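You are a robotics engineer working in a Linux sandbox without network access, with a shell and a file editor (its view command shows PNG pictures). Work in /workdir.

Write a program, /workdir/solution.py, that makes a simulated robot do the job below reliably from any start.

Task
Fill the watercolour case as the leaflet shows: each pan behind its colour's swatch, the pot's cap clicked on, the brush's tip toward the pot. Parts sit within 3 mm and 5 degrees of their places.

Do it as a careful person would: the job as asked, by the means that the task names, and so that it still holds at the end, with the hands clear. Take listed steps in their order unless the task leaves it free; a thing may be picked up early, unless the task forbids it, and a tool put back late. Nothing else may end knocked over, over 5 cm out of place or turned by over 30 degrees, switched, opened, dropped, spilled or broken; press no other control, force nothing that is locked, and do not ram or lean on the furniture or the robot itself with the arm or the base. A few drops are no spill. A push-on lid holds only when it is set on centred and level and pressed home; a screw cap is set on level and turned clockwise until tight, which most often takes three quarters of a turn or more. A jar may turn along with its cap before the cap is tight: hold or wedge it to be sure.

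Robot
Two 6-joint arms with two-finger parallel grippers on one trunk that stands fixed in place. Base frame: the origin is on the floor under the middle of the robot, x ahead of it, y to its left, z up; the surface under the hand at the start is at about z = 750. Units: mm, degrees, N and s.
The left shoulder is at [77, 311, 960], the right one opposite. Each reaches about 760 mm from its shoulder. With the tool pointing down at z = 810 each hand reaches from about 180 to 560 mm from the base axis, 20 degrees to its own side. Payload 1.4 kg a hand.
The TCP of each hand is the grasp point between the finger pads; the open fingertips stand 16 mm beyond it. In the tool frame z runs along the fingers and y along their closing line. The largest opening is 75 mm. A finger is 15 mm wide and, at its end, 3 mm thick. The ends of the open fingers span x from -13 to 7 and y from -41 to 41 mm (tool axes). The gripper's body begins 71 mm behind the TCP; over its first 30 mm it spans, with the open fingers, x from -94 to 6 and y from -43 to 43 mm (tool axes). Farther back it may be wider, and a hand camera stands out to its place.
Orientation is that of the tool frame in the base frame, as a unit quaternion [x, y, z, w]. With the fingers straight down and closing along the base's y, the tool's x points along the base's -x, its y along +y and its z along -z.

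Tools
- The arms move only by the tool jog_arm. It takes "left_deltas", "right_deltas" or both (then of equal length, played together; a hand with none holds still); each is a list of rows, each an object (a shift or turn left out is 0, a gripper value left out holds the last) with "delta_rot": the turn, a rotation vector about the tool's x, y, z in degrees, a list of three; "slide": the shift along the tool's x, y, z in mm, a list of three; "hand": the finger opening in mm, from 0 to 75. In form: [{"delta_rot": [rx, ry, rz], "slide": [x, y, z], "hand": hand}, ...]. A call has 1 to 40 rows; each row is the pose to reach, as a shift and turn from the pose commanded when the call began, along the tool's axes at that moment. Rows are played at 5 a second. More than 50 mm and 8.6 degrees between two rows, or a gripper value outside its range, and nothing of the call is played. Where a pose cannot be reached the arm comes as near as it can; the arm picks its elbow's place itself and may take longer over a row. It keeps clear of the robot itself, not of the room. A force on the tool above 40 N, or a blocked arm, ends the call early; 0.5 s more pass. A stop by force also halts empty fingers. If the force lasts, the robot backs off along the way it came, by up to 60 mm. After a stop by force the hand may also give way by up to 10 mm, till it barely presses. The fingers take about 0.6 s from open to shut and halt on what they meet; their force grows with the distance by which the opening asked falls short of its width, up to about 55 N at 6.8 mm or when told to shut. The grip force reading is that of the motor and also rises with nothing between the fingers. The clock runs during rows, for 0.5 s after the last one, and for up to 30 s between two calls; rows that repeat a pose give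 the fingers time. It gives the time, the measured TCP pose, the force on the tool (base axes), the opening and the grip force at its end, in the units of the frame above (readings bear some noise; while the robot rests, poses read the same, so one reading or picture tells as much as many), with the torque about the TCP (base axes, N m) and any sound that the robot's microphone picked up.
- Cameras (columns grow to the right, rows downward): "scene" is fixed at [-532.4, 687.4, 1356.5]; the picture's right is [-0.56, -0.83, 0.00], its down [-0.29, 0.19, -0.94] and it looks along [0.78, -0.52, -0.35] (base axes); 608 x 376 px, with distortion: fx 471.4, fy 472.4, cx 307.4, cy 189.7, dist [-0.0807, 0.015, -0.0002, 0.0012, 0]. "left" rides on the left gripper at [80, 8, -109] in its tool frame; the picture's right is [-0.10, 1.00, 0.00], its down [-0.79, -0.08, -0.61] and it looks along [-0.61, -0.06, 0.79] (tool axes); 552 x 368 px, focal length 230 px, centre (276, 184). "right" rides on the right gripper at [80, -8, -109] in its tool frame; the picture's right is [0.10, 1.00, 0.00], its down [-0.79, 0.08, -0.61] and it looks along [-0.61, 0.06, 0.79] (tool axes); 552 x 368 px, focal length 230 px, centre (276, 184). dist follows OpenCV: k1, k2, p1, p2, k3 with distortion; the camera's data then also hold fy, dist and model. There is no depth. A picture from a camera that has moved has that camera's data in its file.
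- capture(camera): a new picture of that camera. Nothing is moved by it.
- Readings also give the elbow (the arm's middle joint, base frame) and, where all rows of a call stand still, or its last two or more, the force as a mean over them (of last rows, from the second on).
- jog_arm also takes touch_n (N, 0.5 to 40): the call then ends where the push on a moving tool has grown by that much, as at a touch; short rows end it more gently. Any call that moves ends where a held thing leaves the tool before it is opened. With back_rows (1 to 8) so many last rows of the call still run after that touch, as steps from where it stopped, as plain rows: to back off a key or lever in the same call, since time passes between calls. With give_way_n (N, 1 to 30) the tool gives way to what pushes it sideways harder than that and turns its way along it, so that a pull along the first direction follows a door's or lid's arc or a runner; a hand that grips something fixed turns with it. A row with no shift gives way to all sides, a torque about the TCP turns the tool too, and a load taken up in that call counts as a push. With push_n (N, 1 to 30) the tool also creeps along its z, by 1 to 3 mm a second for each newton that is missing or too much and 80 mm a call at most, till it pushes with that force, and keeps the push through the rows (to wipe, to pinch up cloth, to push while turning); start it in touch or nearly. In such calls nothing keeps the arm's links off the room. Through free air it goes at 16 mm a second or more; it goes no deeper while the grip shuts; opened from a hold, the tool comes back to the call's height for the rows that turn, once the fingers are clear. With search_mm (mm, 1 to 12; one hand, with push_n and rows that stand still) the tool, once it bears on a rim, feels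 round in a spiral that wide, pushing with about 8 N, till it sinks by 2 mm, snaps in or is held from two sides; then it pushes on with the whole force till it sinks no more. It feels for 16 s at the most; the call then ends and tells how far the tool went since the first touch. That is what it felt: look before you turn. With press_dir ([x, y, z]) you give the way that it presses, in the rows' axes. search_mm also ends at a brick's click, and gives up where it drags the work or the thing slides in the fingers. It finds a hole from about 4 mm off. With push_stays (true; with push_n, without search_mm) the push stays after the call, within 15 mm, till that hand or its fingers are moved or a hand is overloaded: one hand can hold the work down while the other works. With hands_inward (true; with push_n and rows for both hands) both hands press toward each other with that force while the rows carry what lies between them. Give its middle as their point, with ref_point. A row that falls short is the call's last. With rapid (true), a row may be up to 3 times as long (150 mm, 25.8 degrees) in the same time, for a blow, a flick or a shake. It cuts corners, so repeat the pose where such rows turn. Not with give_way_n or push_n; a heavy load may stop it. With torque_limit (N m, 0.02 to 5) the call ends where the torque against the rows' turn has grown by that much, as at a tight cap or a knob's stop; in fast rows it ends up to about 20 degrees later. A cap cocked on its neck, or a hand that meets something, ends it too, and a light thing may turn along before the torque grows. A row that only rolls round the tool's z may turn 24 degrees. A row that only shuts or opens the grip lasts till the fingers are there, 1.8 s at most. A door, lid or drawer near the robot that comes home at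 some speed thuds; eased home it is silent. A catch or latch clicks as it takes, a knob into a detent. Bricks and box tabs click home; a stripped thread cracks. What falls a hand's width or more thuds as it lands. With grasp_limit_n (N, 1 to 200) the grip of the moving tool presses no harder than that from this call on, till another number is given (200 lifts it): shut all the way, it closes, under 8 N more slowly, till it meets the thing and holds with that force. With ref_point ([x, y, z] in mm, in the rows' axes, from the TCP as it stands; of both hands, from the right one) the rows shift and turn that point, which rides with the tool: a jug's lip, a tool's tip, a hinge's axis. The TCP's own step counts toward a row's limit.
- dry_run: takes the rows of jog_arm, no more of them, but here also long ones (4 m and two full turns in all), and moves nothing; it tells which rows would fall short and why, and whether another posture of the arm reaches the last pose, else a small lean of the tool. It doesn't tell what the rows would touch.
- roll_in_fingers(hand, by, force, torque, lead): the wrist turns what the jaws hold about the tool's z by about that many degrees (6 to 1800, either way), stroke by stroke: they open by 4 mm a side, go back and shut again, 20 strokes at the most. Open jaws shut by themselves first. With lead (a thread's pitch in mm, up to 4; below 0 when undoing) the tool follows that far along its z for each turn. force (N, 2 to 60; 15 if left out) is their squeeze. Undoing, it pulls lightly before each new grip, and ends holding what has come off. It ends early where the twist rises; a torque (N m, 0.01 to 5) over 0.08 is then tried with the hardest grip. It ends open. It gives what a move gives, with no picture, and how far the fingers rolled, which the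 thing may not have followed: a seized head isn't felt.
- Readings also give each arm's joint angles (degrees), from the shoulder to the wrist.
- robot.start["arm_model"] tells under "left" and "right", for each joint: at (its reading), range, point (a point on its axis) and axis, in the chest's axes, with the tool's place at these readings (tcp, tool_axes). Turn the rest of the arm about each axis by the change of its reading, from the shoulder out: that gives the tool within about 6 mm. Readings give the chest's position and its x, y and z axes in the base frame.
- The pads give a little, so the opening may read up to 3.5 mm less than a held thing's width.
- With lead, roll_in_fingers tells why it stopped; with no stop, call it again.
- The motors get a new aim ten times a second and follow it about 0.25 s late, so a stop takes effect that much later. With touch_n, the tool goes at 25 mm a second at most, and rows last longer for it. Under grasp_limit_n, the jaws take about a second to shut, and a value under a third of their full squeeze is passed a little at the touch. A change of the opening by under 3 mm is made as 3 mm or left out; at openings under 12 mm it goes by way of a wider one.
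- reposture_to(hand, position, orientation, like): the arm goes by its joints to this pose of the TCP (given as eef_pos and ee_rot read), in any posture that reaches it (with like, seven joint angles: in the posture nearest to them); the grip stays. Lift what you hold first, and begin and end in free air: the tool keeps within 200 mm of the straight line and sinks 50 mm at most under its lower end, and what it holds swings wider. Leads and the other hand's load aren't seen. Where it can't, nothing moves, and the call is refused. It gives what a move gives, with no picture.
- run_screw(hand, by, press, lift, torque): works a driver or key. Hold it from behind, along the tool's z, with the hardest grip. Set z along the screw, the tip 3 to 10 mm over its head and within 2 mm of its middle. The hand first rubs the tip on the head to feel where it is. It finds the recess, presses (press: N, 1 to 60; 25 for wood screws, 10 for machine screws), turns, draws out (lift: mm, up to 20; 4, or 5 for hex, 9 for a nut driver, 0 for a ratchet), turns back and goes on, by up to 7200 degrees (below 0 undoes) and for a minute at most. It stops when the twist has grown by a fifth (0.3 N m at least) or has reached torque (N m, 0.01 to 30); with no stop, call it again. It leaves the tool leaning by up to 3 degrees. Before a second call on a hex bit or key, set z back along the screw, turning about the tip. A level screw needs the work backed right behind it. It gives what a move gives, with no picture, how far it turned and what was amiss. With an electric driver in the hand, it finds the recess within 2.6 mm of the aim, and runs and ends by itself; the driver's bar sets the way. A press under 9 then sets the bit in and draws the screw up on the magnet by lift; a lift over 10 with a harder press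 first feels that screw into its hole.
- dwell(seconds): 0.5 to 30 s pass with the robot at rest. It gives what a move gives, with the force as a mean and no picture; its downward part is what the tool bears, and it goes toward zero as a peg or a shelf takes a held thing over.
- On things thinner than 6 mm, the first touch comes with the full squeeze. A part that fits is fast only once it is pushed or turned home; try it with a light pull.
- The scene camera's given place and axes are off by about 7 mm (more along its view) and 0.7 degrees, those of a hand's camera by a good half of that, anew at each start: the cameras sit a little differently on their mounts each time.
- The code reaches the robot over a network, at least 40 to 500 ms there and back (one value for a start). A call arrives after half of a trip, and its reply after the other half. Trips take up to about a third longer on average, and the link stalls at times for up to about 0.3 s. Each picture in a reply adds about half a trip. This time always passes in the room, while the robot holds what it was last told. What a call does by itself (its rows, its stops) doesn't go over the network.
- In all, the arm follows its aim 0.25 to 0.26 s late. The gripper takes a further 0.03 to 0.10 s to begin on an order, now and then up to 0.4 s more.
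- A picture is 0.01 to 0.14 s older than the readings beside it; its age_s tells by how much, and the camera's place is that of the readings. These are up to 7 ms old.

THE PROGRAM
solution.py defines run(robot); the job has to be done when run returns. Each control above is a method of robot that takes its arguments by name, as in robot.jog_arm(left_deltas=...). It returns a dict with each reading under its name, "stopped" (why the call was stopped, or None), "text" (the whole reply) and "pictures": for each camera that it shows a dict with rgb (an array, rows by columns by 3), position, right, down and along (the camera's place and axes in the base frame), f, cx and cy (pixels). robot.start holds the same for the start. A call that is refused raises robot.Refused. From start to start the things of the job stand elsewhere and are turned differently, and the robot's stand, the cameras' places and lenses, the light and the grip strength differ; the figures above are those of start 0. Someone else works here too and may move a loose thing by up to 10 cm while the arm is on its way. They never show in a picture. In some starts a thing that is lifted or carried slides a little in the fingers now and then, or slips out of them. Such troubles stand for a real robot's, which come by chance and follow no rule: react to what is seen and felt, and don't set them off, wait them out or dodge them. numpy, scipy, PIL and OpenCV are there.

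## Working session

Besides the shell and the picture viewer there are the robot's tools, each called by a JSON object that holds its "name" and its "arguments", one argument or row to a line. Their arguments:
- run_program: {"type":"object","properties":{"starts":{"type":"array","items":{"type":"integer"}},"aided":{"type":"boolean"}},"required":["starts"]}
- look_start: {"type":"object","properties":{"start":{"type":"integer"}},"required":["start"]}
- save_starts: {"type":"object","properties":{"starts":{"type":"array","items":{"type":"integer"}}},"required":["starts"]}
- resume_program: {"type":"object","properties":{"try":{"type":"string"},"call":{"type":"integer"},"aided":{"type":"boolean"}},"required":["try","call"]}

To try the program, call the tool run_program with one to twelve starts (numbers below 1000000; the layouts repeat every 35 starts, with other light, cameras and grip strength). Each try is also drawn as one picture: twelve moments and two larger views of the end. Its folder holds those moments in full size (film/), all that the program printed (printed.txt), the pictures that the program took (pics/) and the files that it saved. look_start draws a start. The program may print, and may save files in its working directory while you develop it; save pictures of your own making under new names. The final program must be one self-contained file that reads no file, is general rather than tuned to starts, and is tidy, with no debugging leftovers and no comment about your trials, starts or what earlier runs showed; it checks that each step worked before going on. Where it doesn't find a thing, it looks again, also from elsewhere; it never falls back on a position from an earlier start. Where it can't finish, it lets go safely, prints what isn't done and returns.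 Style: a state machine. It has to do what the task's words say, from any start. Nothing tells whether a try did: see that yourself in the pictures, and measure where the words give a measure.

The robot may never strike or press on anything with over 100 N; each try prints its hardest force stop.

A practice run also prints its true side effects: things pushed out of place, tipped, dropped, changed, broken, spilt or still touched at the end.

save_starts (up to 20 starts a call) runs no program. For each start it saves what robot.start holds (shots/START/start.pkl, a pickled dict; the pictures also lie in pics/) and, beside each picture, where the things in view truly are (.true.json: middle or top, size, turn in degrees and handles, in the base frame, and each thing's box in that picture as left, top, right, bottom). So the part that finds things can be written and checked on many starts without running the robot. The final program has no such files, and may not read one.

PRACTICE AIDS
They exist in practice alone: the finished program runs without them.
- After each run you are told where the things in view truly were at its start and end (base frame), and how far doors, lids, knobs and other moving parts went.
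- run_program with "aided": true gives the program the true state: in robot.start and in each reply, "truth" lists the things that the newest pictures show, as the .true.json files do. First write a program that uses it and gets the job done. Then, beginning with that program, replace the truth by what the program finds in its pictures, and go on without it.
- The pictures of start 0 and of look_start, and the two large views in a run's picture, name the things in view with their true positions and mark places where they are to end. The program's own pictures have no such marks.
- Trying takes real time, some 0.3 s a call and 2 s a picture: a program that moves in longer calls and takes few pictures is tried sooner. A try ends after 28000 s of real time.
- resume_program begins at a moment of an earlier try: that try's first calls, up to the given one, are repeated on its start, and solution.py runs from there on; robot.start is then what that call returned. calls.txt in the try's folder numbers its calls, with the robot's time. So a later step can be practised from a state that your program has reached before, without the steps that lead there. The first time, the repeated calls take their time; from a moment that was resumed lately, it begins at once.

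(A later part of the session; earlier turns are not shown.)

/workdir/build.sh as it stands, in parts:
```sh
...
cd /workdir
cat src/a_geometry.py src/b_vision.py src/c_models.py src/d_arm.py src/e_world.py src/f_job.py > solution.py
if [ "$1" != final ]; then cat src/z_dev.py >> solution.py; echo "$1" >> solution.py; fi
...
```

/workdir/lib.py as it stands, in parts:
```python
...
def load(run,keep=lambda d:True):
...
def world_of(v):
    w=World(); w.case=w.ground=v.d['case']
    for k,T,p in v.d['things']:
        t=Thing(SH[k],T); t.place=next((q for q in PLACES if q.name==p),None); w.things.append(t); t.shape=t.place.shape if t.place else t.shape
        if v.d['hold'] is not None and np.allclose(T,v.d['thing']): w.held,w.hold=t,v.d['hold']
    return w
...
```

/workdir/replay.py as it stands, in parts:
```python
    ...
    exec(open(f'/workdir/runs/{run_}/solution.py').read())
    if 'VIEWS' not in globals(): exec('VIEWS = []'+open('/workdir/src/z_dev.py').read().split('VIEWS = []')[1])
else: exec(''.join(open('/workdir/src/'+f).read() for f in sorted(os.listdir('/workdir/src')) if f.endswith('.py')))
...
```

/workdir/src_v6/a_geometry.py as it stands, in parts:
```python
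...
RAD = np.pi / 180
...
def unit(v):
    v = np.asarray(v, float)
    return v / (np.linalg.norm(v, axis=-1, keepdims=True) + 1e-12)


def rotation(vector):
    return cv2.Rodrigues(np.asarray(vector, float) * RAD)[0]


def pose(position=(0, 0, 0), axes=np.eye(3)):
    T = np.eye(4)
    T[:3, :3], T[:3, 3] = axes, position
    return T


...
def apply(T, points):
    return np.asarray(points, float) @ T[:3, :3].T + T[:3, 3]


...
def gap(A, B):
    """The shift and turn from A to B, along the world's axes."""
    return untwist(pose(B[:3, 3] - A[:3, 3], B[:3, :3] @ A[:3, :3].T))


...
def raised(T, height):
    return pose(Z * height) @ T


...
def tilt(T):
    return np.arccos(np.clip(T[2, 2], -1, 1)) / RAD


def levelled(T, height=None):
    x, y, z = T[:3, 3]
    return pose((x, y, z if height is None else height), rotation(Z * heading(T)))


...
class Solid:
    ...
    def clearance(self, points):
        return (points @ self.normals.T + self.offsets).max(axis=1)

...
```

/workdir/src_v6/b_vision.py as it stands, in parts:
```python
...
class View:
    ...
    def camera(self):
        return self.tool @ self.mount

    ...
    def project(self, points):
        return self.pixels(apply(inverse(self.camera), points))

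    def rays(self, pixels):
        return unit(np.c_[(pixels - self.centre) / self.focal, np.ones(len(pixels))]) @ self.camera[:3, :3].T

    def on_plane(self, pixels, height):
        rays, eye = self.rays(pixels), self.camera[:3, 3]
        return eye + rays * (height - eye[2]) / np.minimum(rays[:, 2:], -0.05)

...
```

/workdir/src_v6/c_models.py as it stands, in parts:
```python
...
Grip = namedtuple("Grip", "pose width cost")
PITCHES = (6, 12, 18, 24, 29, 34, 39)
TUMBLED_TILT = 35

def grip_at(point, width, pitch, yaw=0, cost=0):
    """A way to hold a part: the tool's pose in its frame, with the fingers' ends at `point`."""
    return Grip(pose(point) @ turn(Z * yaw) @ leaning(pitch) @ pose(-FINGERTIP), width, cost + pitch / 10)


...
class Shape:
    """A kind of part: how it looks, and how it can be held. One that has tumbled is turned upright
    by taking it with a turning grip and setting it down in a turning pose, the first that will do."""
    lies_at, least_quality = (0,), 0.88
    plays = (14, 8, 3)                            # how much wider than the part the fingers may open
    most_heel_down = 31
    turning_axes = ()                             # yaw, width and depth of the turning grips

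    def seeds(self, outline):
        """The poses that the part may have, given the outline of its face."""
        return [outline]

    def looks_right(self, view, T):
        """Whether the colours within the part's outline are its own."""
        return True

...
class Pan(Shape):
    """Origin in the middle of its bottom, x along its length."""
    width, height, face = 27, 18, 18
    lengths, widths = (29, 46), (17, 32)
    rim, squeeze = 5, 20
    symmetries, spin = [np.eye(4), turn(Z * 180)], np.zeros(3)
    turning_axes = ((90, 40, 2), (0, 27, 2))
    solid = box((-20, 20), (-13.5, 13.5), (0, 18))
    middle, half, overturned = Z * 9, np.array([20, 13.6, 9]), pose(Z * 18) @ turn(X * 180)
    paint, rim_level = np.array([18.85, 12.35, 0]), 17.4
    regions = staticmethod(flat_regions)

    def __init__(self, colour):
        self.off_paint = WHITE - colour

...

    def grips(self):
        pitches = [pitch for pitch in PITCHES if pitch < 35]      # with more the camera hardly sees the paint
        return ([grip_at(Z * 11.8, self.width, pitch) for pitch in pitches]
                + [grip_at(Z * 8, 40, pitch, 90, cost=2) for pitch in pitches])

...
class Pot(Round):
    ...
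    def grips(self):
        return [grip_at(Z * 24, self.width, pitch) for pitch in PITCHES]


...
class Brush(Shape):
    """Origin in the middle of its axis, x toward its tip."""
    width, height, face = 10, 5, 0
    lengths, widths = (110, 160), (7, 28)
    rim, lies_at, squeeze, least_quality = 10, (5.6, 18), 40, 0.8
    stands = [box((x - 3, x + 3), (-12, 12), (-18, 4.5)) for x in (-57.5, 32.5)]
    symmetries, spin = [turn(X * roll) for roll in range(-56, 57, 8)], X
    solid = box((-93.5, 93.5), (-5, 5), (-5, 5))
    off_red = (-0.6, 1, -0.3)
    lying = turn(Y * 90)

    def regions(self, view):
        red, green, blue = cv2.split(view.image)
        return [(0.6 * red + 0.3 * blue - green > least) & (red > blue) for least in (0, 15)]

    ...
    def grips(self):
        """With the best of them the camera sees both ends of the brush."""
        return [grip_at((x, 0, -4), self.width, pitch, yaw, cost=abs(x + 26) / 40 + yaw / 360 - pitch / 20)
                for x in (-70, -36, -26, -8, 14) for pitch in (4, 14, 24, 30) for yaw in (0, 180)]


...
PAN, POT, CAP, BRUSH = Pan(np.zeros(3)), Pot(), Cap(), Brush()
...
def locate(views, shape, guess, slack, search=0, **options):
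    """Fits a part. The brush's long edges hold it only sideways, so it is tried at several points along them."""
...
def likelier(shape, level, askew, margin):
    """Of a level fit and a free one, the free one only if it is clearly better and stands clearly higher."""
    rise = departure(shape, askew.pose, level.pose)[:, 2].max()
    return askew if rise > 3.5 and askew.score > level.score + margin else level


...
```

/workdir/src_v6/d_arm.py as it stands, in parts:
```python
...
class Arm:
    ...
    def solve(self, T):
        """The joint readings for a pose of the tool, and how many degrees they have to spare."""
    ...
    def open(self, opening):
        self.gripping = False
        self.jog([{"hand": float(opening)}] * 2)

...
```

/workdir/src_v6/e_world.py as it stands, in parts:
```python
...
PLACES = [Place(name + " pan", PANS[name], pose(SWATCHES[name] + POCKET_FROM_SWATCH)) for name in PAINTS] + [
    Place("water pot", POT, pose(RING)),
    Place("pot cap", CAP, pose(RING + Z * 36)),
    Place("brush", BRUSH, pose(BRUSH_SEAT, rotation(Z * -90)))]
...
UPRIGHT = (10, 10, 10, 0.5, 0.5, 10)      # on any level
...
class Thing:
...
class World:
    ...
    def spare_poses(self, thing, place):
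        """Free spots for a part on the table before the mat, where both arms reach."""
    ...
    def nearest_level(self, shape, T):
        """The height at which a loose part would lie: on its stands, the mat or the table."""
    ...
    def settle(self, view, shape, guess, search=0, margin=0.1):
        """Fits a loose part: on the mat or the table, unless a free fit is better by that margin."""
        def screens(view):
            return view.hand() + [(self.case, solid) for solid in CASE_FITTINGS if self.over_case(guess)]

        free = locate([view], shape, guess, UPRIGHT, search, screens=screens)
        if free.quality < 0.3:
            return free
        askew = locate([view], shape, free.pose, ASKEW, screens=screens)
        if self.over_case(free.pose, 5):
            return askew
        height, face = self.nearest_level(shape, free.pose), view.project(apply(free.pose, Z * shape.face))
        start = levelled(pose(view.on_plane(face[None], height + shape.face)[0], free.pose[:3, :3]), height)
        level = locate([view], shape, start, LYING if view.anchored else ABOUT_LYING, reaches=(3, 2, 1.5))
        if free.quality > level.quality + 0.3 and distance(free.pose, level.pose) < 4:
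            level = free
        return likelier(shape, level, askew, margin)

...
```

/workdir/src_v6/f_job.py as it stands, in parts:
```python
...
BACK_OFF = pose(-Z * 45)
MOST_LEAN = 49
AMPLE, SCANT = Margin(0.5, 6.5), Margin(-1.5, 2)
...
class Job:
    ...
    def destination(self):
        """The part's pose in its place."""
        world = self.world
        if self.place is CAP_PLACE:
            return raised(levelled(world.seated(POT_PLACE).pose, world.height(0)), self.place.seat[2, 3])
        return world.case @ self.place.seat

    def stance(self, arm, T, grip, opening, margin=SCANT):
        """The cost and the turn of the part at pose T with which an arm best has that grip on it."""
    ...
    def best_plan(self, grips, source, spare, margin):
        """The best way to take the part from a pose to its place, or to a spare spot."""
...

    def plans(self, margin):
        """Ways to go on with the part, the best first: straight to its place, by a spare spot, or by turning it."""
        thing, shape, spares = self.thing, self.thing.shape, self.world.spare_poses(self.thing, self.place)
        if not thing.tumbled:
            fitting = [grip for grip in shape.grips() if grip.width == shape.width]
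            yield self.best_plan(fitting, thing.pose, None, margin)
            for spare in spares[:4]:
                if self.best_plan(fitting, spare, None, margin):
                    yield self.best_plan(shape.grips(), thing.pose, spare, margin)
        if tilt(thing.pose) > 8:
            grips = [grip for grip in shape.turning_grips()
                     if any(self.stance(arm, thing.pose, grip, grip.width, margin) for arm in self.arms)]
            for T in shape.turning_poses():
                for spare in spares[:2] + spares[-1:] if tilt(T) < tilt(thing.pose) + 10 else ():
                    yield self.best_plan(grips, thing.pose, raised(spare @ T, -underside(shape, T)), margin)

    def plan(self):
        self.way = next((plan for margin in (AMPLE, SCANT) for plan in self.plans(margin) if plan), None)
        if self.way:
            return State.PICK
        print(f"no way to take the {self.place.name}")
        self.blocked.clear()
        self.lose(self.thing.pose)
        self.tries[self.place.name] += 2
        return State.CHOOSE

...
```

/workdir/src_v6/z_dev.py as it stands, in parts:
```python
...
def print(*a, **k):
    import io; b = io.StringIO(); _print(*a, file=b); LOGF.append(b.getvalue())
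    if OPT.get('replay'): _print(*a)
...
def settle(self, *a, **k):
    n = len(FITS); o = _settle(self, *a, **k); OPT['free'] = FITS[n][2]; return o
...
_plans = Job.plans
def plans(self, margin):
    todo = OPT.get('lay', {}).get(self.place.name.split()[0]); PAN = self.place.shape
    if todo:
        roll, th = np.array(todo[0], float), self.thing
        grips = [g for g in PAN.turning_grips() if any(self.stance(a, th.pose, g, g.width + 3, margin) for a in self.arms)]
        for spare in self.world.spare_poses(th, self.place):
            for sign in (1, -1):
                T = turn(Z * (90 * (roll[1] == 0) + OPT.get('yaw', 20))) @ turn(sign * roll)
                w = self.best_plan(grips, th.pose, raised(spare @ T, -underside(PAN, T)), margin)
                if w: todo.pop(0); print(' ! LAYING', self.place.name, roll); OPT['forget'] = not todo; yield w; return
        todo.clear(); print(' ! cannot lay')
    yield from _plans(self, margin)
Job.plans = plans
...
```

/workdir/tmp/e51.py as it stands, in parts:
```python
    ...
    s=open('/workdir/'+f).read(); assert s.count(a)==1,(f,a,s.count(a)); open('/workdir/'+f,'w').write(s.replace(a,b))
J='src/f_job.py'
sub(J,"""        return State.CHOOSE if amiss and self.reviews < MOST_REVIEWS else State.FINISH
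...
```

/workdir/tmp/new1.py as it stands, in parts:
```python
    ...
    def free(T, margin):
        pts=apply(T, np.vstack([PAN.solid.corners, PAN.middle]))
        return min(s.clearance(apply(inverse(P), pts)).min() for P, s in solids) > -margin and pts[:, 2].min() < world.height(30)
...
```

View /workdir/tmp/a.png

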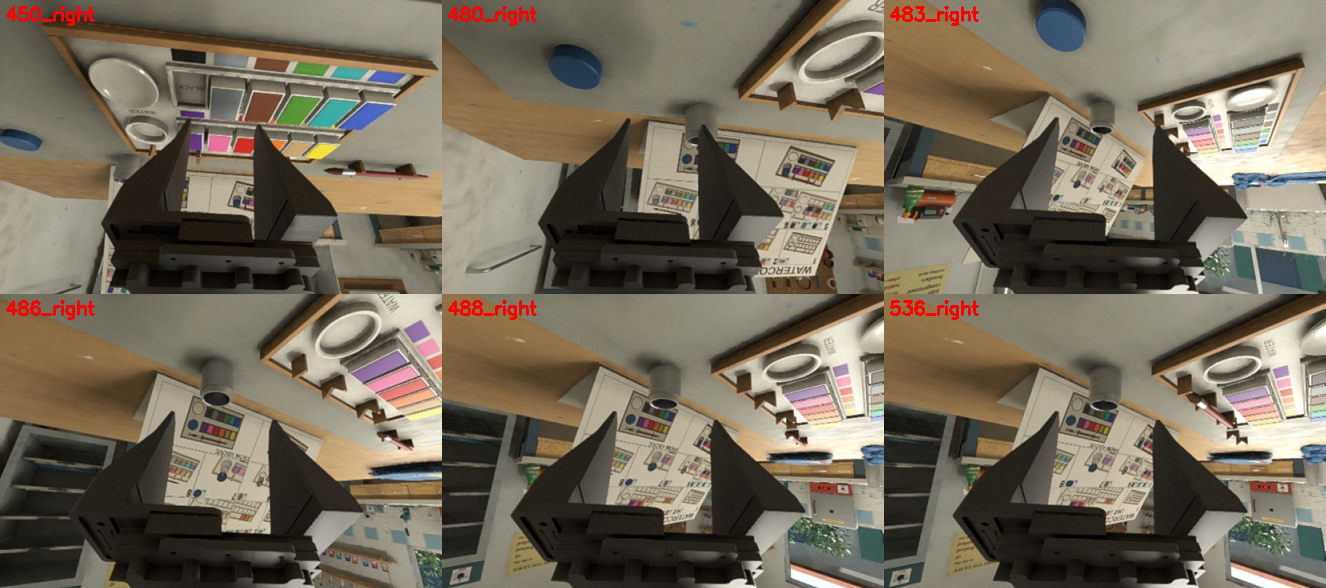

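```bash
cd /workdir; ls -d runs/038* | head -3; cat > tmp/far.py <<'E'
# far.py: can the planner take a part that lies far out? (offline, nominal arms)
import sys,os,pickle,glob,time
exec(''.join(open('/workdir/src/'+f).read() for f in sorted(os.listdir('/workdir/src')) if f.endswith('.py') and f[0]!='z'))
class Fake:
    start=pickle.load(open('/workdir/runs/038_start412/rec.pkl','rb'))[0]
def scene(place,xy,yaw=0,cy=0,cx=570):
    job=Job(Fake()); w=job.world; w.case=w.ground=pose((cx,cy,768.6))
    for p in PLACES:
        if p is place: break
        t=Thing(p.shape,w.case@p.seat); t.place=p; w.things.append(t)
    t=Thing(place.shape,pose((*xy,760+place.shape.lies_at[0]),rotation(Z*yaw))); w.things.append(t)
    job.place,job.thing=place,t
    return job
if __name__=='__main__':
    for place,xy in ((POT_PLACE,(660,-215)),(POT_PLACE,(713,-162)),(POT_PLACE,(718,-130)),(POT_PLACE,(718,-300)),(CAP_PLACE,(718,-215)),(CAP_PLACE,(718,-310)),(CAP_PLACE,(718,-435))):
        job=scene(place,xy); arm=job.arms[1]; out=[]
        for pitch in (29,34,39,44,49,54,59):
            h=24 if place is POT_PLACE else 2.5+4.8*np.sin(pitch*RAD)
            g=grip_at(Z*h,place.shape.width,pitch); best=(-np.inf,0,0)
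            for S in place.shape.symmetries:
                tool=job.thing.pose@S@g.pose
                sp=min(arm.solve(T)[1] for T in (tool,raised(tool,15),tool@BACK_OFF))
                if sp>best[0]: best=(sp,job.world.clearance(tool,g.width+14,job.thing),arm.solve(tool)[0][2])
            out.append('%d:%.1f/r%.0f/e%.0f'%(pitch,*best))
        print(place.name,xy,*out)
E
OMP_NUM_THREADS=1 python tmp/far.py
python - <<'E'
import json,numpy as np
for n,pts in (('488',[(140,60),(200,88),(330,150)]),('483',[(60,100),(150,112),(240,122)])):
    p=json.load(open('/workdir/runs/040_start507/pics/%s_right.json'%n))
    for u,v in pts:
        u,v=u/0.8,v/0.8
        r=np.array(p['along'])+(u-p['cx'])/p['f']*np.array(p['right'])+(v-p['cy'])/p['f']*np.array(p['down'])
        print(n,(np.array(p['position'])+r*(760-p['position'][2])/r[2]).round())
E
```

```text
runs/038_start387
runs/038_start407
runs/038_start412
water pot (660, -215) 29:3.4/r22/e35 34:10.0/r21/e54 39:14.2/r21/e66 44:17.5/r21/e75 49:20.2/r18/e83 54:22.4/r5/e90 59:22.8/r-5/e91
water pot (713, -162) 29:-inf/r0/e0 34:-inf/r0/e0 39:-inf/r0/e0 44:5.0/r21/e38 49:10.3/r18/e54 54:13.8/r5/e64 59:16.5/r-5/e72
water pot (718, -130) 29:-inf/r0/e0 34:-inf/r0/e0 39:-inf/r0/e0 44:-inf/r0/e0 49:7.4/r4/e45 54:11.6/r-1/e57 59:14.6/r-5/e66
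water pot (718, -300) 29:-inf/r0/e0 34:-inf/r0/e0 39:-inf/r0/e0 44:7.9/r21/e47 49:12.3/r18/e60 54:15.5/r5/e69 59:17.9/r-5/e76
pot cap (718, -215) 29:-inf/r0/e0 34:-inf/r0/e0 39:-inf/r0/e0 44:6.5/r2/e42 49:11.2/r0/e56 54:14.4/r-4/e65 59:16.8/r-15/e72
pot cap (718, -310) 29:-inf/r0/e0 34:-inf/r0/e0 39:0.1/r2/e25 44:8.4/r2/e48 49:12.5/r0/e60 54:15.6/r-4/e69 59:17.9/r-15/e76
pot cap (718, -435) 29:-inf/r0/e0 34:-inf/r0/e0 39:-inf/r0/e0 44:3.9/r2/e35 49:9.6/r0/e51 54:13.2/r-4/e62 59:15.8/r-15/e69
488 [ 777. -241.  760.]
488 [ 776. -149.  760.]
488 [785. 516. 760.]
483 [ 992. -299.  760.]
483 [ 867. -186.  760.]
483 [724. -70. 760.]
```

```bash
cd /workdir; cat > tmp/far2.py <<'E'
exec(open('/workdir/tmp/far.py').read().split("if __name__")[0])
def best(job,grips):
    b=-np.inf
    for arm in job.arms:
        if np.linalg.norm(arm.points[1]-job.thing.pose[:3,3])>760: continue
        for g in grips:
            for S in job.thing.shape.symmetries[::2 if job.place is BRUSH_PLACE else 1]:
                tool=job.thing.pose@S@g.pose
                if 180-tilt(tool)>MOST_LEAN+4 or np.arcsin(np.clip(tool[2,0],-1,1))/RAD>31: continue
                sp=arm.solve(tool)[1]
                if sp>b:
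                    sp=min(sp,*(arm.solve(T)[1] for T in (raised(tool,25),tool@BACK_OFF)))
                    if sp>b and job.world.clearance(tool,g.width+8,job.thing)>-1.5: b=sp
    return b
if sys.argv[1]=='pan':
  for xy in ((620,-195),(645,-195),(670,-195),(670,-330),(670,-450)):
    for name,gr in (('now',PAN.grips()),('far',[grip_at(Z*11.8,w,p,y) for p in (39,44,48) for w,y in ((27,0),(40,90))])):
        print(xy,name,*['%5.1f'%best(scene(PLACES[0],xy,yaw),gr) for yaw in range(0,180,15)])
else:
  for xy in ((670,257),(700,257),(725,257),(700,340),(725,180)):
    for name,gr in (('now',BRUSH.grips()),('far',[grip_at((x,0,-4),10,p,y) for x in (-70,-26,14) for p in (38,44) for y in (0,180)])):
        print(xy,name,*['%5.1f'%best(scene(BRUSH_PLACE,xy,yaw),gr) for yaw in range(-180,180,30)])
E
export OMP_NUM_THREADS=1; (python tmp/far2.py pan > tmp/o1.txt & python tmp/far2.py brush > tmp/o2.txt; wait); cat tmp/o1.txt tmp/o2.txt; grep -h -o "mop brush middle[^;]*" runs/0{1,2,3}*/printed.txt 2>/dev/null | head -3; grep -l "SEARCH brush" runs/*/log.txt | head; grep -h "searched brush" runs/*/log.txt | head
```

```text
(620, -195) now  16.4  16.7  15.7  13.5  12.2  15.1  16.5  16.8  15.8  13.6  12.0  15.0
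(620, -195) far  23.6  23.3  23.2  20.6  19.0  22.3  23.6  23.3  23.2  20.6  19.0  22.3
(645, -195) now  12.3  12.6  11.3   8.2   6.6  10.6  12.4  12.7  11.5   8.4   6.4  10.5
(645, -195) far  21.0  21.3  20.1  17.2  15.6  19.3  21.0  21.3  20.1  17.2  15.6  19.3
(670, -195) now   6.6   6.9   4.8  -inf  -inf   3.7   6.7   7.1   5.0  -inf  -inf   3.4
(670, -195) far  17.7  18.0  16.6  13.1  11.5  15.8  17.7  18.0  16.6  13.1  11.5  15.8
(670, -330) now   9.2   7.9   3.7  -inf   6.0   8.7   9.3   8.0   3.9  -inf   5.8   8.6
(670, -330) far  19.2  18.1  15.2  12.1  16.5  18.7  19.2  18.1  15.2  12.1  16.5  18.7
(670, -450) now   2.4  -inf  -inf  -inf   2.0   4.1   2.7  -inf  -inf  -inf   1.7   3.9
(670, -450) far  16.0  13.3   7.4  12.7  15.7  16.7  16.0  13.3   7.4  12.7  15.7  16.7
(670, 257) now  -inf  -inf  -inf  -inf  -inf   5.6   3.7   4.8  -inf  -inf  -inf  -inf
(670, 257) far  -inf  -inf  -inf  -inf  -inf  -inf  -inf  -inf  -inf  -inf  -inf  -inf
(700, 257) now  -inf  -inf  -inf  -inf  -inf  -inf  -inf  -inf  -inf  -inf  -inf  -inf
(700, 257) far  -inf  -inf  -inf  -inf  -inf  -inf  -inf  -inf  -inf  -inf  -inf  -inf
(725, 257) now  -inf  -inf  -inf  -inf  -inf  -inf  -inf  -inf  -inf  -inf  -inf  -inf
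(725, 257) far  -inf  -inf  -inf  -inf  -inf  -inf  -inf  -inf  -inf  -inf  -inf  -inf
(700, 340) now  -inf  -inf  -inf  -inf  -inf  -inf  -inf  -inf  -inf  -inf  -inf  -inf
(700, 340) far  -inf  -inf  -inf  -inf  -inf  -inf  -inf  -inf  -inf  -inf  -inf  -inf
(725, 180) now  -inf  -inf  -inf  -inf  -inf  -inf  -inf  -inf  -inf  -inf  -inf  -inf
(725, 180) far  -inf  -inf  -inf  -inf  -inf  -inf  -inf  -inf  -inf  -inf  -inf  -inf
runs/010_start27/log.txt
runs/021_start106/log.txt
runs/030_start177/log.txt
runs/031_start202/log.txt
runs/031_start208/log.txt
runs/037_start383/log.txt
 ! searched brush [69 -5 18 0 0 -90] true ([640.0, -6.0, 786.0], 0.0, 90) err[-0.7 0.6 0.9] TILT90
 ! searched brush [70 -5 18 0 0 -90] true ([640.0, -6.0, 786.0], 0.0, 90) err[-0.5 0.5 0.8] TILT90
 ! searched brush [69 -5 18 0 0 -90] true ([640.0, -6.0, 786.0], 0.0, 90) err[-1.0 0.6 1.1] TILT90
 ! searched brush [70 -5 18 0 0 -90] true ([640.0, -6.0, 786.0], 0.0, 90) err[-0.4 0.6 0.7] TILT90
 ! searched brush [69 -5 18 0 0 -90] true ([640.0, -6.0, 786.0], 0.0, 90) err[-0.6 0.5 0.8] TILT90
 ! searched brush [69 -5 18 0 0 -90] true ([640.0, -6.0, 786.0], 0.0, 90) err[-0.8 0.6 1.0] TILT90
 ! searched brush [69 -5 18 0 0 -90] true ([640.0, -6.0, 786.0], 0.0, 90) err[-0.7 0.6 0.9] TILT90
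 ! searched brush [100 256 9 0 0 -90] true ([620.0, 107.0, 778.0], 8.0, 90) err[0.3 -0.9 0.0] TILT90
 ! searched brush [-162 110 -3 0 0 -90] true ([412.0, 4.0, 756.0], -179.0, 89) err[-3.8 6.4 9.6] TILT89
 ! searched brush [-158 104 -13 0 0 -90] true ([412.0, 4.0, 756.0], -179.0, 89) err[0.0 -0.3 -0.4] TILT89
```

```bash
cd /workdir; cat > tmp/far3.py <<'E'
exec(open('/workdir/tmp/far.py').read().split("if __name__")[0])
MOST_LEAN=55
for place,xy,h,ps in ((POT_PLACE,(713,-162),24,(44,49)),(CAP_PLACE,(718,-310),6,(44,48)),(PLACES[5],(670,-195),11.8,(39,44))):
    job=scene(place,xy); arm=job.arms[1]
    for p in ps:
        g=grip_at(Z*h,place.shape.width,p)
        r=[job.stance(arm,T,g,g.width) for T in job.world.spare_poses(job.thing,place)]
        d=job.stance(arm,job.destination(),g,g.width)
        print(place.name,p,'direct',d and round(d[0],1),'spares',[x and round(x[0],1) for x in r])
print([T[:2,3] for T in job.world.spare_poses(job.thing,place)])
E
OMP_NUM_THREADS=1 python tmp/far3.py; cat src/b_vision.py | sed -n 1,75p
```

```text
water pot 44 direct 0.7 spares [np.float64(0.7), np.float64(0.7), np.float64(0.7), np.float64(0.7), np.float64(0.7), np.float64(0.7), np.float64(0.7), np.float64(0.7), np.float64(0.7), np.float64(0.7)]
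water pot 49 direct 0.8 spares [np.float64(0.8), np.float64(0.8), np.float64(0.8), np.float64(0.8), np.float64(0.8), np.float64(0.8), np.float64(0.8), np.float64(0.8), np.float64(0.8), np.float64(0.8)]
pot cap 44 direct 1.3 spares [np.float64(0.9), np.float64(0.9), np.float64(0.9), np.float64(0.9), np.float64(0.9), np.float64(0.9), np.float64(0.9), np.float64(0.9), np.float64(0.9), np.float64(0.9)]
pot cap 48 direct 1.4 spares [np.float64(1.1), np.float64(1.1), np.float64(1.1), np.float64(1.1), np.float64(1.1), np.float64(1.1), np.float64(1.1), np.float64(1.1), np.float64(1.1), np.float64(1.1)]
purple pan 39 direct 2.0 spares [np.float64(0.6), np.float64(0.6), np.float64(0.6), np.float64(0.6), np.float64(0.6), np.float64(0.6), np.float64(0.6), np.float64(0.6), np.float64(0.6), np.float64(1.1)]
purple pan 44 direct 2.0 spares [np.float64(0.7), np.float64(0.7), np.float64(0.7), np.float64(0.7), np.float64(1.0), np.float64(0.7), np.float64(0.7), np.float64(0.7), np.float64(0.7), np.float64(1.7)]
[array([410.,   0.]), array([410.,  70.]), array([410., -70.]), array([410., 140.]), array([ 410., -140.]), array([370.,   0.]), array([370.,  70.]), array([370., -70.]), array([370., 140.]), array([ 370., -140.])]


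# ---------------------------------------------------------------- edges in pictures

BRIGHTER, DARKER, ANY = (1, 1, 1), (-1, -1, -1), (0, 0, 0)
Fit = namedtuple("Fit", "pose quality support score")


def edge(points, along, outward, change, weight=1.0, sure=True, rim=0.0, play=0.15, gain=1):
    """Rows of edge samples. `change` is how the colour goes on crossing outward, `gain` makes a faint
    change count, `rim` is the width of a thin bright band that begins there, `play` how far the true
    edge may be from the model's. `sure` samples always show, so they tell how good a fit is."""
    rows = np.empty((len(points), 16))
    rows[:, 0:3], rows[:, 3:6], rows[:, 6:9] = points, along, outward
    rows[:, 9:12], rows[:, 12:16] = gain * unit(change), (weight, sure, rim, play)
    return rows


def line(a, b, count, outward, *look, **options):
    a, b = np.asarray(a, float), np.asarray(b, float)
    shares = (np.arange(count)[:, None] + 0.5) / count
    return edge(a + shares * (b - a), unit(b - a), outward, *look, **options)


def rectangle(centre, half_x, half_y, spacing, *look, **options):
    sides = []
    for out, along, depth, half in ((X, Y, half_x, half_y - 1.5), (Y, X, half_y, half_x - 1.5)):
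        for sign in (1, -1):
            middle = np.asarray(centre) + sign * depth * out
            count = max(2, round(2 * half / spacing))
            sides.append(line(middle - half * along, middle + half * along, count, sign * out, *look, **options))
    return np.vstack(sides)


def circle(centre, radius, *look, facing=None, outward=None, count=40, **options):
    """A level circle, or the half of it that faces a direction."""
    angles = np.arange(count) * 2 * np.pi / count
    radial = np.c_[np.cos(angles), np.sin(angles), np.zeros(count)]
    if facing is not None:
        radial = radial[radial @ unit(facing * (X + Y)) > 0.15]
    return edge(np.asarray(centre) + radius * radial, np.cross(Z, radial),
                radial if outward is None else outward, *look, **options)


def flanks(eye, lower, upper, count, *look, **options):
    """The two outlines of a round body along z, between two (radius, z) rings."""
    (r0, z0), (r1, z1) = lower, upper
    away = max(np.hypot(*eye[:2]), r0 + r1)
    swing = np.arccos(np.clip((r0 + (r1 - r0) * (eye[2] - z0) / (z1 - z0)) / away, -0.9, 0.9))
    angles = np.arctan2(eye[1], eye[0]) + np.array([swing, -swing])
    radial = np.c_[np.cos(angles), np.sin(angles), np.zeros(2)]
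    return np.vstack([line(r0 * d + z0 * Z, r1 * d + z1 * Z, count, d, *look, **options) for d in radial])


def evened(edges, eye):
    """Samples that crowd together in the picture count for less."""
    spacing = np.linalg.norm(np.cross(edges[:, 3:6], unit(edges[:, :3] - eye)), axis=1, keepdims=True)
    return np.c_[edges[:, :12], edges[:, 12:14] * spacing ** 0.75, edges[:, 14:]]


def moved(T, edges):
    R = T[:3, :3].T
    return np.c_[apply(T, edges[:, :3]), edges[:, 3:6] @ R, edges[:, 6:9] @ R, edges[:, 9:]]


class View:
    """A hand camera's picture, with the poses of the camera and the tool."""

    def __init__(self, picture, cast, tool, mount, opening):
        self.image = cv2.GaussianBlur((picture["rgb"] / cast).astype(np.float32), (0, 0), 0.6)
        self.focal = picture["f"]
        self.centre = np.array([picture["cx"], picture["cy"]]) - 0.5
        self.tool, self.mount, self.opening = tool, mount, opening
        self.anchored = False
```

```bash
cd /workdir; cat lib.py | head -40; grep -h -A8 "PLAN water pot" runs/038_start{412,447,407}/log.txt | cut -c1-170
```

```text
# exec this: current src + load(run) -> {n: View with .d}, draw(), sheet()
import os,sys,pickle,time,glob
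exec(''.join(open('/workdir/src/'+f).read() for f in sorted(os.listdir('/workdir/src')) if f.endswith('.py') and f[0]!='z'))
np.set_printoptions(precision=2,suppress=True,linewidth=220)
SH=dict(Pan=PAN,Pot=POT,Cap=CAP,Brush=BRUSH,**PANS)
def load(run,keep=lambda d:True):
    start,LOG=pickle.load(open(f'/workdir/runs/{run}/rec.pkl','rb')); out={}
    casts={}
    for d in pickle.load(open(f'/workdir/runs/{run}/views.pkl','rb')):
        cam=LOG[d['n']-1][1]['camera']; first=d['anchored'] and cam not in casts
        if not keep(d) and not first: continue
        p=dict(LOG[d['n']-1][2]['pic']); p['rgb']=cv2.imdecode(p['rgb'],1)
        if first:
            v=View(p,np.ones(3),d['tool'],d['mount'],d['opening']); casts[cam]=colour_cast(v,d['case']); v.run=run; v.d=d; v.truth=LOG[d['n']-1][2]['truth']; true_pose(v,'brush')
        if not keep(d): continue
        v=View(p,casts.get(cam,np.ones(3)),d['tool'],d['mount'],d['opening']); v.rgb=p['rgb']; v.cam=cam; v.d=d; v.run=run; v.n=d['n']; v.truth=LOG[d['n']-1][2]['truth']; v.anchored=d['anchored']; out[d['n']]=v
    return out
def world_of(v):
    w=World(); w.case=w.ground=v.d['case']
    for k,T,p in v.d['things']:
        t=Thing(SH[k],T); t.place=next((q for q in PLACES if q.name==p),None); w.things.append(t); t.shape=t.place.shape if t.place else t.shape
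        if v.d['hold'] is not None and np.allclose(T,v.d['thing']): w.held,w.hold=t,v.d['hold']
    return w
def draw(v,items,crop=(190,70,370,250),sc=2.8,screens=lambda v:[],label=''):
    im=cv2.resize(np.ascontiguousarray(v.rgb[:,:,::-1]),None,fx=sc,fy=sc,interpolation=cv2.INTER_CUBIC)
    for T,ef in items:
        E=moved(T,ef(v,apply(inverse(T),v.camera[:3,3]))); E=E[v.shows(E[:,:3],screens(v))]
        if not len(E): continue
        n,t,s=v.match(E,1.5); uv=v.project(E[:,:3]); ok=(s>0)&(np.abs(((uv-t)*n).sum(1))<0.7)
        for q,g,e in zip(uv,ok,E): cv2.circle(im,tuple(np.round(((q+0.5)*sc-0.5)*4).astype(int)),4,(0,200,0) if g else (0,0,255) if e[13] else (255,0,0),-1,cv2.LINE_AA,2)
    x0,y0=[int(a*sc) for a in crop[:2]]; im=im[y0:y0+round((crop[3]-crop[1])*sc),x0:x0+round((crop[2]-crop[0])*sc)].copy(); cv2.putText(im,'%s %d %s'%(v.run[9:],v.n,label),(5,22),0,0.6,(0,0,255),2); return im
def sheet(ims,nc=3):
    ims=list(ims)
    while len(ims)%nc: ims.append(ims[0]*0)
    cv2.imwrite('/workdir/tmp/a.png',np.vstack([np.hstack(ims[i:i+nc]) for i in range(0,len(ims),nc)]))
def true_pose(v,name):
    """True pose in the world frame of the view (None if not listed or tilted)."""
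    key={'brush':'mop brush'}.get(name,name.replace(' pan',' paint pan'))
    t=[x for x in v.truth or [] if x['name']==key]; c=[x for x in v.truth or [] if 'case' in x['name']]
    if c: CASES[v.run]=c[0]
== PLAN water pot right cost 4.6 pitch 34 open 54  cpu 2.8
== PICK water pot #466 t 678.0
   #468 none q0.84 s0.06 reloc [92.1 -216.9 -9.9 32.0] t0 q0.98/0.65 fz-10.0 miss [1.4 -0.8 47.7] err[2.1 -1.8 -1.8]
   #470 none q0.80 s0.04 reloc [90.9 -217.7 -9.4 32.0] t0 q0.96/0.67 fz-9.5 miss [0.9 -1.6 15.6] err[1.0 -2.7 -1.3]
   #472 none q0.83 s0.04 reloc [90.7 -216.6 -8.9 32.0] t0 q0.80/0.65 fz-9.0 miss [1.3 0.4 -0.2] err[0.7 -1.5 -0.8]
   #474 none q0.84 s0.04 hold [0.8 -1.2 0.6] q0.88/0.58 w 39.1 err[0.6 -1.4 -0.6]
== PUT water pot #475 t 692.6
   #477 A1.8 q0.93 s0.35 hold [0.8 -1.1 0.3] q0.90/0.70 at [-2.8 1.8 26.3 -0.1 1.1 0.8] err[0.2 -0.5 0.3]
   #479 A0.7 q0.88 s0.31 hold [0.7 -1.0 0.4] q0.92/0.73 at [1.8 0.7 15.8 0.2 -0.5 -0.1] err[0.3 -0.5 -0.1]
--
== PLAN water pot right cost 4.5 pitch 34 open 54  cpu 2.9
== PICK water pot #515 t 762.1
   #517 none q0.91 s0.04 reloc [91.4 -216.7 -9.8 10.9] t0 q1.00/0.66 fz-10.1 miss [1.3 -1.3 48.4] err[1.5 -1.7 -1.7]
   #519 none q0.90 s0.04 reloc [90.9 -218.6 -9.2 10.9] t1 q0.89/0.69 fz-9.3 miss [0.4 -1.4 14.7] err[1.1 -3.5 -1.1]
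   #521 none q0.93 s0.04 reloc [90.4 -218.8 -8.7 10.9] t0 q0.95/0.72 fz-8.7 miss [-0.8 -0.5 -2.6] err[0.4 -3.7 -0.6]
   #523 none q0.90 s0.04 reloc [91.2 -218.7 -8.5 10.9] t0 q0.99/0.72 fz-8.5 miss [-1.5 0.0 -1.9] err[1.2 -3.5 -0.4]
   #525 none q0.95 s0.04 reloc [91.3 -218.0 -8.1 10.9] t0 q0.90/0.68 fz-8.1 miss [-1.1 0.0 0.0] err[1.2 -2.9 0.0]
   #527 none q0.90 s0.04 hold [-1.2 0.5 0.3] q0.80/0.63 w 39.0 err[1.1 -2.7 -0.9]
== PUT water pot #528 t 780.6
--
== PLAN water pot right cost 4.5 pitch 34 open 54  cpu 2.6
== PICK water pot #418 t 712.0
   #420 none q0.98 s0.05 reloc [90.2 -218.3 -9.6 24.3] t0 q0.90/0.68 fz-9.7 miss [-0.4 -3.0 46.2] err[0.2 -3.2 -1.5]
   #422 none q0.90 s0.04 reloc [89.9 -219.6 -9.9 24.3] t0 q0.92/0.69 fz-9.9 miss [1.7 -0.4 17.9] err[-0.2 -4.5 -1.8]
   #424 none q0.86 s0.04 reloc [89.5 -219.4 -9.7 24.3] t0 q0.97/0.75 fz-9.7 miss [0.4 -0.1 -0.1] err[-0.5 -4.2 -1.6]
   #426 none q0.89 s0.04 hold [0.3 -0.5 0.1] q1.00/0.70 w 39.1 err[0.7 -3.7 -0.8]
== PUT water pot #427 t 728.9
   #429 A1.9 q0.93 s0.35 hold [0.6 -0.7 0.1] q0.97/0.74 at [-2.0 1.7 25.9 0.1 0.3 0.4] err[-0.1 0.5 0.0]
   #431 A1.0 q0.95 s0.35 hold [0.5 -0.7 0.2] q0.98/0.81 at [0.9 1.4 15.3 0.1 -0.1 0.1] err[-0.4 0.1 0.4]
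```

```bash
cd /workdir; python - <<'E'
import re
def sub(f,a,b):
    s=open('src/'+f).read(); assert s.count(a)==1,(f,a,s.count(a)); open('src/'+f,'w').write(s.replace(a,b))
sub('c_models.py','PITCHES = (6, 12, 18, 24, 29, 34, 39)\n','')
sub('c_models.py','''    plays = (14, 8, 3)                            # how much wider than the part the fingers may open
''','''    plays = (14, 8, 3)                            # how much wider than the part the fingers may open
    pitches = (6, 12, 18, 24, 29, 34, 39)         # how far the hand may lean
    far_pitches = (44, 48)                        # these reach farther, but see too little to steer into a place
''')
sub('c_models.py','''    rim, squeeze = 5, 20
''','''    rim, squeeze = 5, 20
    pitches, far_pitches = (6, 12, 18, 24, 29, 34), (39, 43)
''')
sub('c_models.py','''    def grips(self):
        pitches = [pitch for pitch in PITCHES if pitch < 35]      # with more the camera hardly sees the paint
''','''    def grips(self, pitches):
''')
sub('c_models.py','''    def grips(self):
        return [grip_at(Z * 24, self.width, pitch) for pitch in PITCHES]''','''    def grips(self, pitches):
        return [grip_at(Z * 24, self.width, pitch) for pitch in pitches]''')
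sub('c_models.py','''    def grips(self):
        return [grip_at(Z * (2.5 + 4.8 * np.sin(pitch * RAD)), self.width, pitch) for pitch in PITCHES]''','''    def grips(self, pitches):
        return [grip_at(Z * (2.5 + 4.8 * np.sin(pitch * RAD)), self.width, pitch) for pitch in pitches]''')
sub('c_models.py','''    rim, lies_at, squeeze, least_quality = 10, (5.6, 18), 40, 0.8
''','''    rim, lies_at, squeeze, least_quality = 10, (5.6, 18), 40, 0.8
    pitches, far_pitches = (4, 14, 24, 30), (38,)
''')
sub('c_models.py','''    def grips(self):
        """With the best''','''    def grips(self, pitches):
        """With the best''')
sub('c_models.py','for pitch in (4, 14, 24, 30) for yaw','for pitch in pitches for yaw')
sub('f_job.py','''    def plans(self, margin):
        """Ways to go on with the part, the best first: straight to its place, by a spare spot, or by turning it."""
        thing, shape, spares = self.thing, self.thing.shape, self.world.spare_poses(self.thing, self.place)
        if not thing.tumbled:
            fitting = [grip for grip in shape.grips() if grip.width == shape.width]
            yield self.best_plan(fitting, thing.pose, None, margin)
            for spare in spares[:4]:
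                if self.best_plan(fitting, spare, None, margin):
                    yield self.best_plan(shape.grips(), thing.pose, spare, margin)
        if tilt(thing.pose) > 8:''','''    def plans(self, margin, far):
        """Ways to go on with the part, the best first: straight to its place, by a spare spot, or by turning it."""
        thing, shape, spares = self.thing, self.thing.shape, self.world.spare_poses(self.thing, self.place)
        if not thing.tumbled:
            fitting = [grip for grip in shape.grips(shape.pitches) if grip.width == shape.width]
            fetching = [grip for grip in shape.grips(shape.far_pitches if far else shape.pitches)]
            if not far:
                yield self.best_plan(fitting, thing.pose, None, margin)
            for spare in spares[:4]:
                if self.best_plan(fitting, spare, None, margin):
                    yield self.best_plan(fetching, thing.pose, spare, margin)
        if tilt(thing.pose) > 8 and not far:'''.replace("[grip for grip in shape.grips(shape.far_pitches if far else shape.pitches)]","shape.grips(shape.far_pitches if far else shape.pitches)"))
sub('f_job.py','''        self.way = next((plan for margin in (AMPLE, SCANT) for plan in self.plans(margin) if plan), None)
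''','''        plans = (plan for far in (False, True) for margin in (AMPLE, SCANT) for plan in self.plans(margin, far))
        self.way = next(filter(None, plans), None)
''')
sub('z_dev.py','def plans(self, margin):','def plans(self, margin, far):\n    if self.place.name.split()[0] in OPT.get(\'far\', ()) and self.tries[self.place.name] == 1 and not far: return')
sub('z_dev.py','yield from _plans(self, margin)','yield from _plans(self, margin, far)')
E
cat > tmp/slant.py <<'E'
exec(open('/workdir/lib.py').read())
for run in ('038_start412','038_start447','038_start407','038_start418'):
    V=load(run,lambda d:d['state']=='pick' and d['hold'] is None)
    for n,v in V.items():
        shape=next(p.shape for p in PLACES if p.name==v.d['place']); T=v.d['thing']
        s=unit(v.camera[:3,3]-apply(T,Z*shape.face))[2]
        if s<0.33:
            w=world_of(v); f=locate([v],shape,T,UPRIGHT,12); r=w.settle(v,shape,T,12,0.03 if shape is BRUSH else 0.1)
            print(run[9:],n,v.d['place'],'slant %.2f'%s,'q %.2f %.2f'%(f.quality,r.quality),gap(r.pose,f.pose)[:3].round(1))
E
OMP_NUM_THREADS=1 python tmp/slant.py
```

```text
412 472 water pot slant 0.29 q 0.84 0.80 [-0.3  0.  -0. ]
447 521 water pot slant 0.28 q 0.95 0.95 [-0.2 -0.   0. ]
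447 523 water pot slant 0.28 q 0.99 0.99 [-0. -0.  0.]
447 525 water pot slant 0.28 q 0.91 0.90 [-0.1 -0.1  0. ]
447 577 brush slant 0.32 q 0.92 0.91 [ 0.2 -1.2 -0.6]
447 579 brush slant 0.31 q 0.91 0.88 [-0.1  0.3  0.1]
407 424 water pot slant 0.28 q 0.97 0.97 [ 0.2 -0.  -0. ]
418 281 brown pan slant 0.32 q 1.00 1.00 [-0.1 -0.2  0. ]
```

```bash
cd /workdir; python - <<'E'
def sub(f,a,b):
    s=open('src/'+f).read(); assert s.count(a)==1,(f,a,s.count(a)); open('src/'+f,'w').write(s.replace(a,b))
sub('e_world.py','''        height, face = self.nearest_level(shape, free.pose), view.project(apply(free.pose, Z * shape.face))
        start = levelled(pose(view.on_plane(face[None], height + shape.face)[0], free.pose[:3, :3]), height)
''','''        height, face = self.nearest_level(shape, free.pose), view.project(apply(free.pose, [Z * shape.face]))
        if view.rays(face)[0, 2] > -0.3:      # from so low, a part's level does not tell how far it is
            return likelier(shape, free, askew, margin)
        start = levelled(pose(view.on_plane(face, height + shape.face)[0], free.pose[:3, :3]), height)
''')
E
grep -n -A7 "def rays\|def project\|def on_plane" src/b_vision.py; grep -n -A3 "^def apply" src/a_geometry.py
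cat > tmp/far4.py <<'E'
exec(open('/workdir/tmp/far.py').read().split("if __name__")[0])
for place,xy,yaw in ((POT_PLACE,(713,-162),0),(POT_PLACE,(722,-130),0),(CAP_PLACE,(722,-215),0),(CAP_PLACE,(722,-435),0),(PLACES[5],(670,-450),30),(PLACES[5],(670,-195),50)):
    job=scene(place,xy,yaw); t=time.process_time(); s=job.plan(); w=job.way
    print(place.name,xy,s,w and (w.arm.name,round(w.cost,1),'pitch',round(180-tilt(w.grip.pose)),w.opening,w.spare is not None and w.spare[:2,3]),'cpu %.0f'%(time.process_time()-t))
E
OMP_NUM_THREADS=1 python tmp/far4.py; ./build.sh "pass"
```

```text
86:    def project(self, points):
87-        return self.pixels(apply(inverse(self.camera), points))
88-
89:    def rays(self, pixels):
90-        return unit(np.c_[(pixels - self.centre) / self.focal, np.ones(len(pixels))]) @ self.camera[:3, :3].T
91-
92:    def on_plane(self, pixels, height):
93-        rays, eye = self.rays(pixels), self.camera[:3, 3]
94-        return eye + rays * (height - eye[2]) / np.minimum(rays[:, 2:], -0.05)
95-
96-    def shows(self, points, screens, margin=0.8):
97-        """Which points lie in the picture and behind none of the screens."""
98-        seen = (np.abs(self.project(points) - self.centre) < self.centre - 4).all(axis=1)
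99-        for T, solid in screens:
50:def apply(T, points):
51-    return np.asarray(points, float) @ T[:3, :3].T + T[:3, 3]
52-
53-
water pot (713, -162) State.PICK ('right', np.float64(7.1), 'pitch', 48, 54, array([410.,   0.])) cpu 40
water pot (722, -130) State.PICK ('right', np.float64(8.7), 'pitch', 48, 54, array([410.,   0.])) cpu 50
pot cap (722, -215) State.PICK ('right', np.float64(7.5), 'pitch', 48, 57, array([410.,   0.])) cpu 45
pot cap (722, -435) State.PICK ('right', np.float64(8.1), 'pitch', 48, 57, array([410.,   0.])) cpu 46
no way to take the purple pan
purple pan (670, -450) State.CHOOSE None cpu 9
purple pan (670, -195) State.PICK ('right', np.float64(7.0), 'pitch', 43, 41, array([410.,   0.])) cpu 7
```

{"name": "run_program", "arguments": {
  "starts": [507],
  "aided": true
}}

```text
start 507: the program ran to its end; ended at 993 s after 540 calls; force stops 0; side effects: none; picture: runs/041_start507/film.png
truly, at the start (base frame, mm): yellow paint pan middle [570.0, -195.0, 769.0], turned -93.0 degrees; beige paint pan middle [480.0, 258.0, 769.0], turned -165.0 degrees; orange paint pan middle [490.0, -329.0, 769.0], turned -87.0 degrees; red paint pan middle [561.0, 330.0, 769.0], turned -159.0 degrees; pink paint pan middle [490.0, 195.0, 769.0], turned -100.0 degrees; purple paint pan middle [570.0, -262.0, 769.0], turned -82.0 degrees; blue paint pan middle [577.0, 269.0, 769.0], turned 148.0 degrees; teal paint pan middle [570.0, -329.0, 769.0], turned -92.0 degrees; green paint pan middle [490.0, -195.0, 769.0], turned -88.0 degrees; brown paint pan middle [570.0, 195.0, 769.0], turned -84.0 degrees; grey paint pan middle [490.0, -262.0, 769.0], turned -98.0 degrees; black paint pan middle [490.0, 329.0, 769.0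], turned -99.0 degrees; water pot middle [666.0, -222.0, 782.0], turned 177.0 degrees; mop brush middle [670.0, 257.0, 778.0], turned 55.0 degrees; pot cap middle [660.0, -300.0, 767.0], turned -90.0 degrees
truly, at the end (base frame, mm): yellow paint pan middle [595.0, 113.0, 777.0], turned -90.0 degrees; beige paint pan middle [595.0, 81.0, 777.0], turned -90.0 degrees; orange paint pan middle [595.0, 49.0, 777.0], turned -90.0 degrees; red paint pan middle [595.0, 17.0, 777.0], turned -90.0 degrees; pink paint pan middle [595.0, -15.0, 777.0], turned -90.0 degrees; purple paint pan middle [594.0, -47.0, 777.0], turned -90.0 degrees; blue paint pan middle [525.0, 113.0, 777.0], turned 90.0 degrees; teal paint pan middle [525.0, 81.0, 777.0], turned -90.0 degrees; green paint pan middle [525.0, 49.0, 777.0], turned -90.0 degrees; brown paint pan middle [525.0, 17.0, 777.0], turned -90.0 degrees; grey paint pan middle [525.0, -15.0, 777.0], turned -90.0 degrees; black paint pan middle [525.0, -48.0, 777.0], turned -90.0 degrees; water pot middle [597.0, -101.0, 790.0], turned 163.0 degrees; mop brush middle [640.0, -7.0, 786.0], turned 0.0 degrees; pot cap middle [597.0, -101.0, 811.0], turned -42.0 degrees
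The case is filled.
calls 540 pics 215 cpu 86 troubles 0
```

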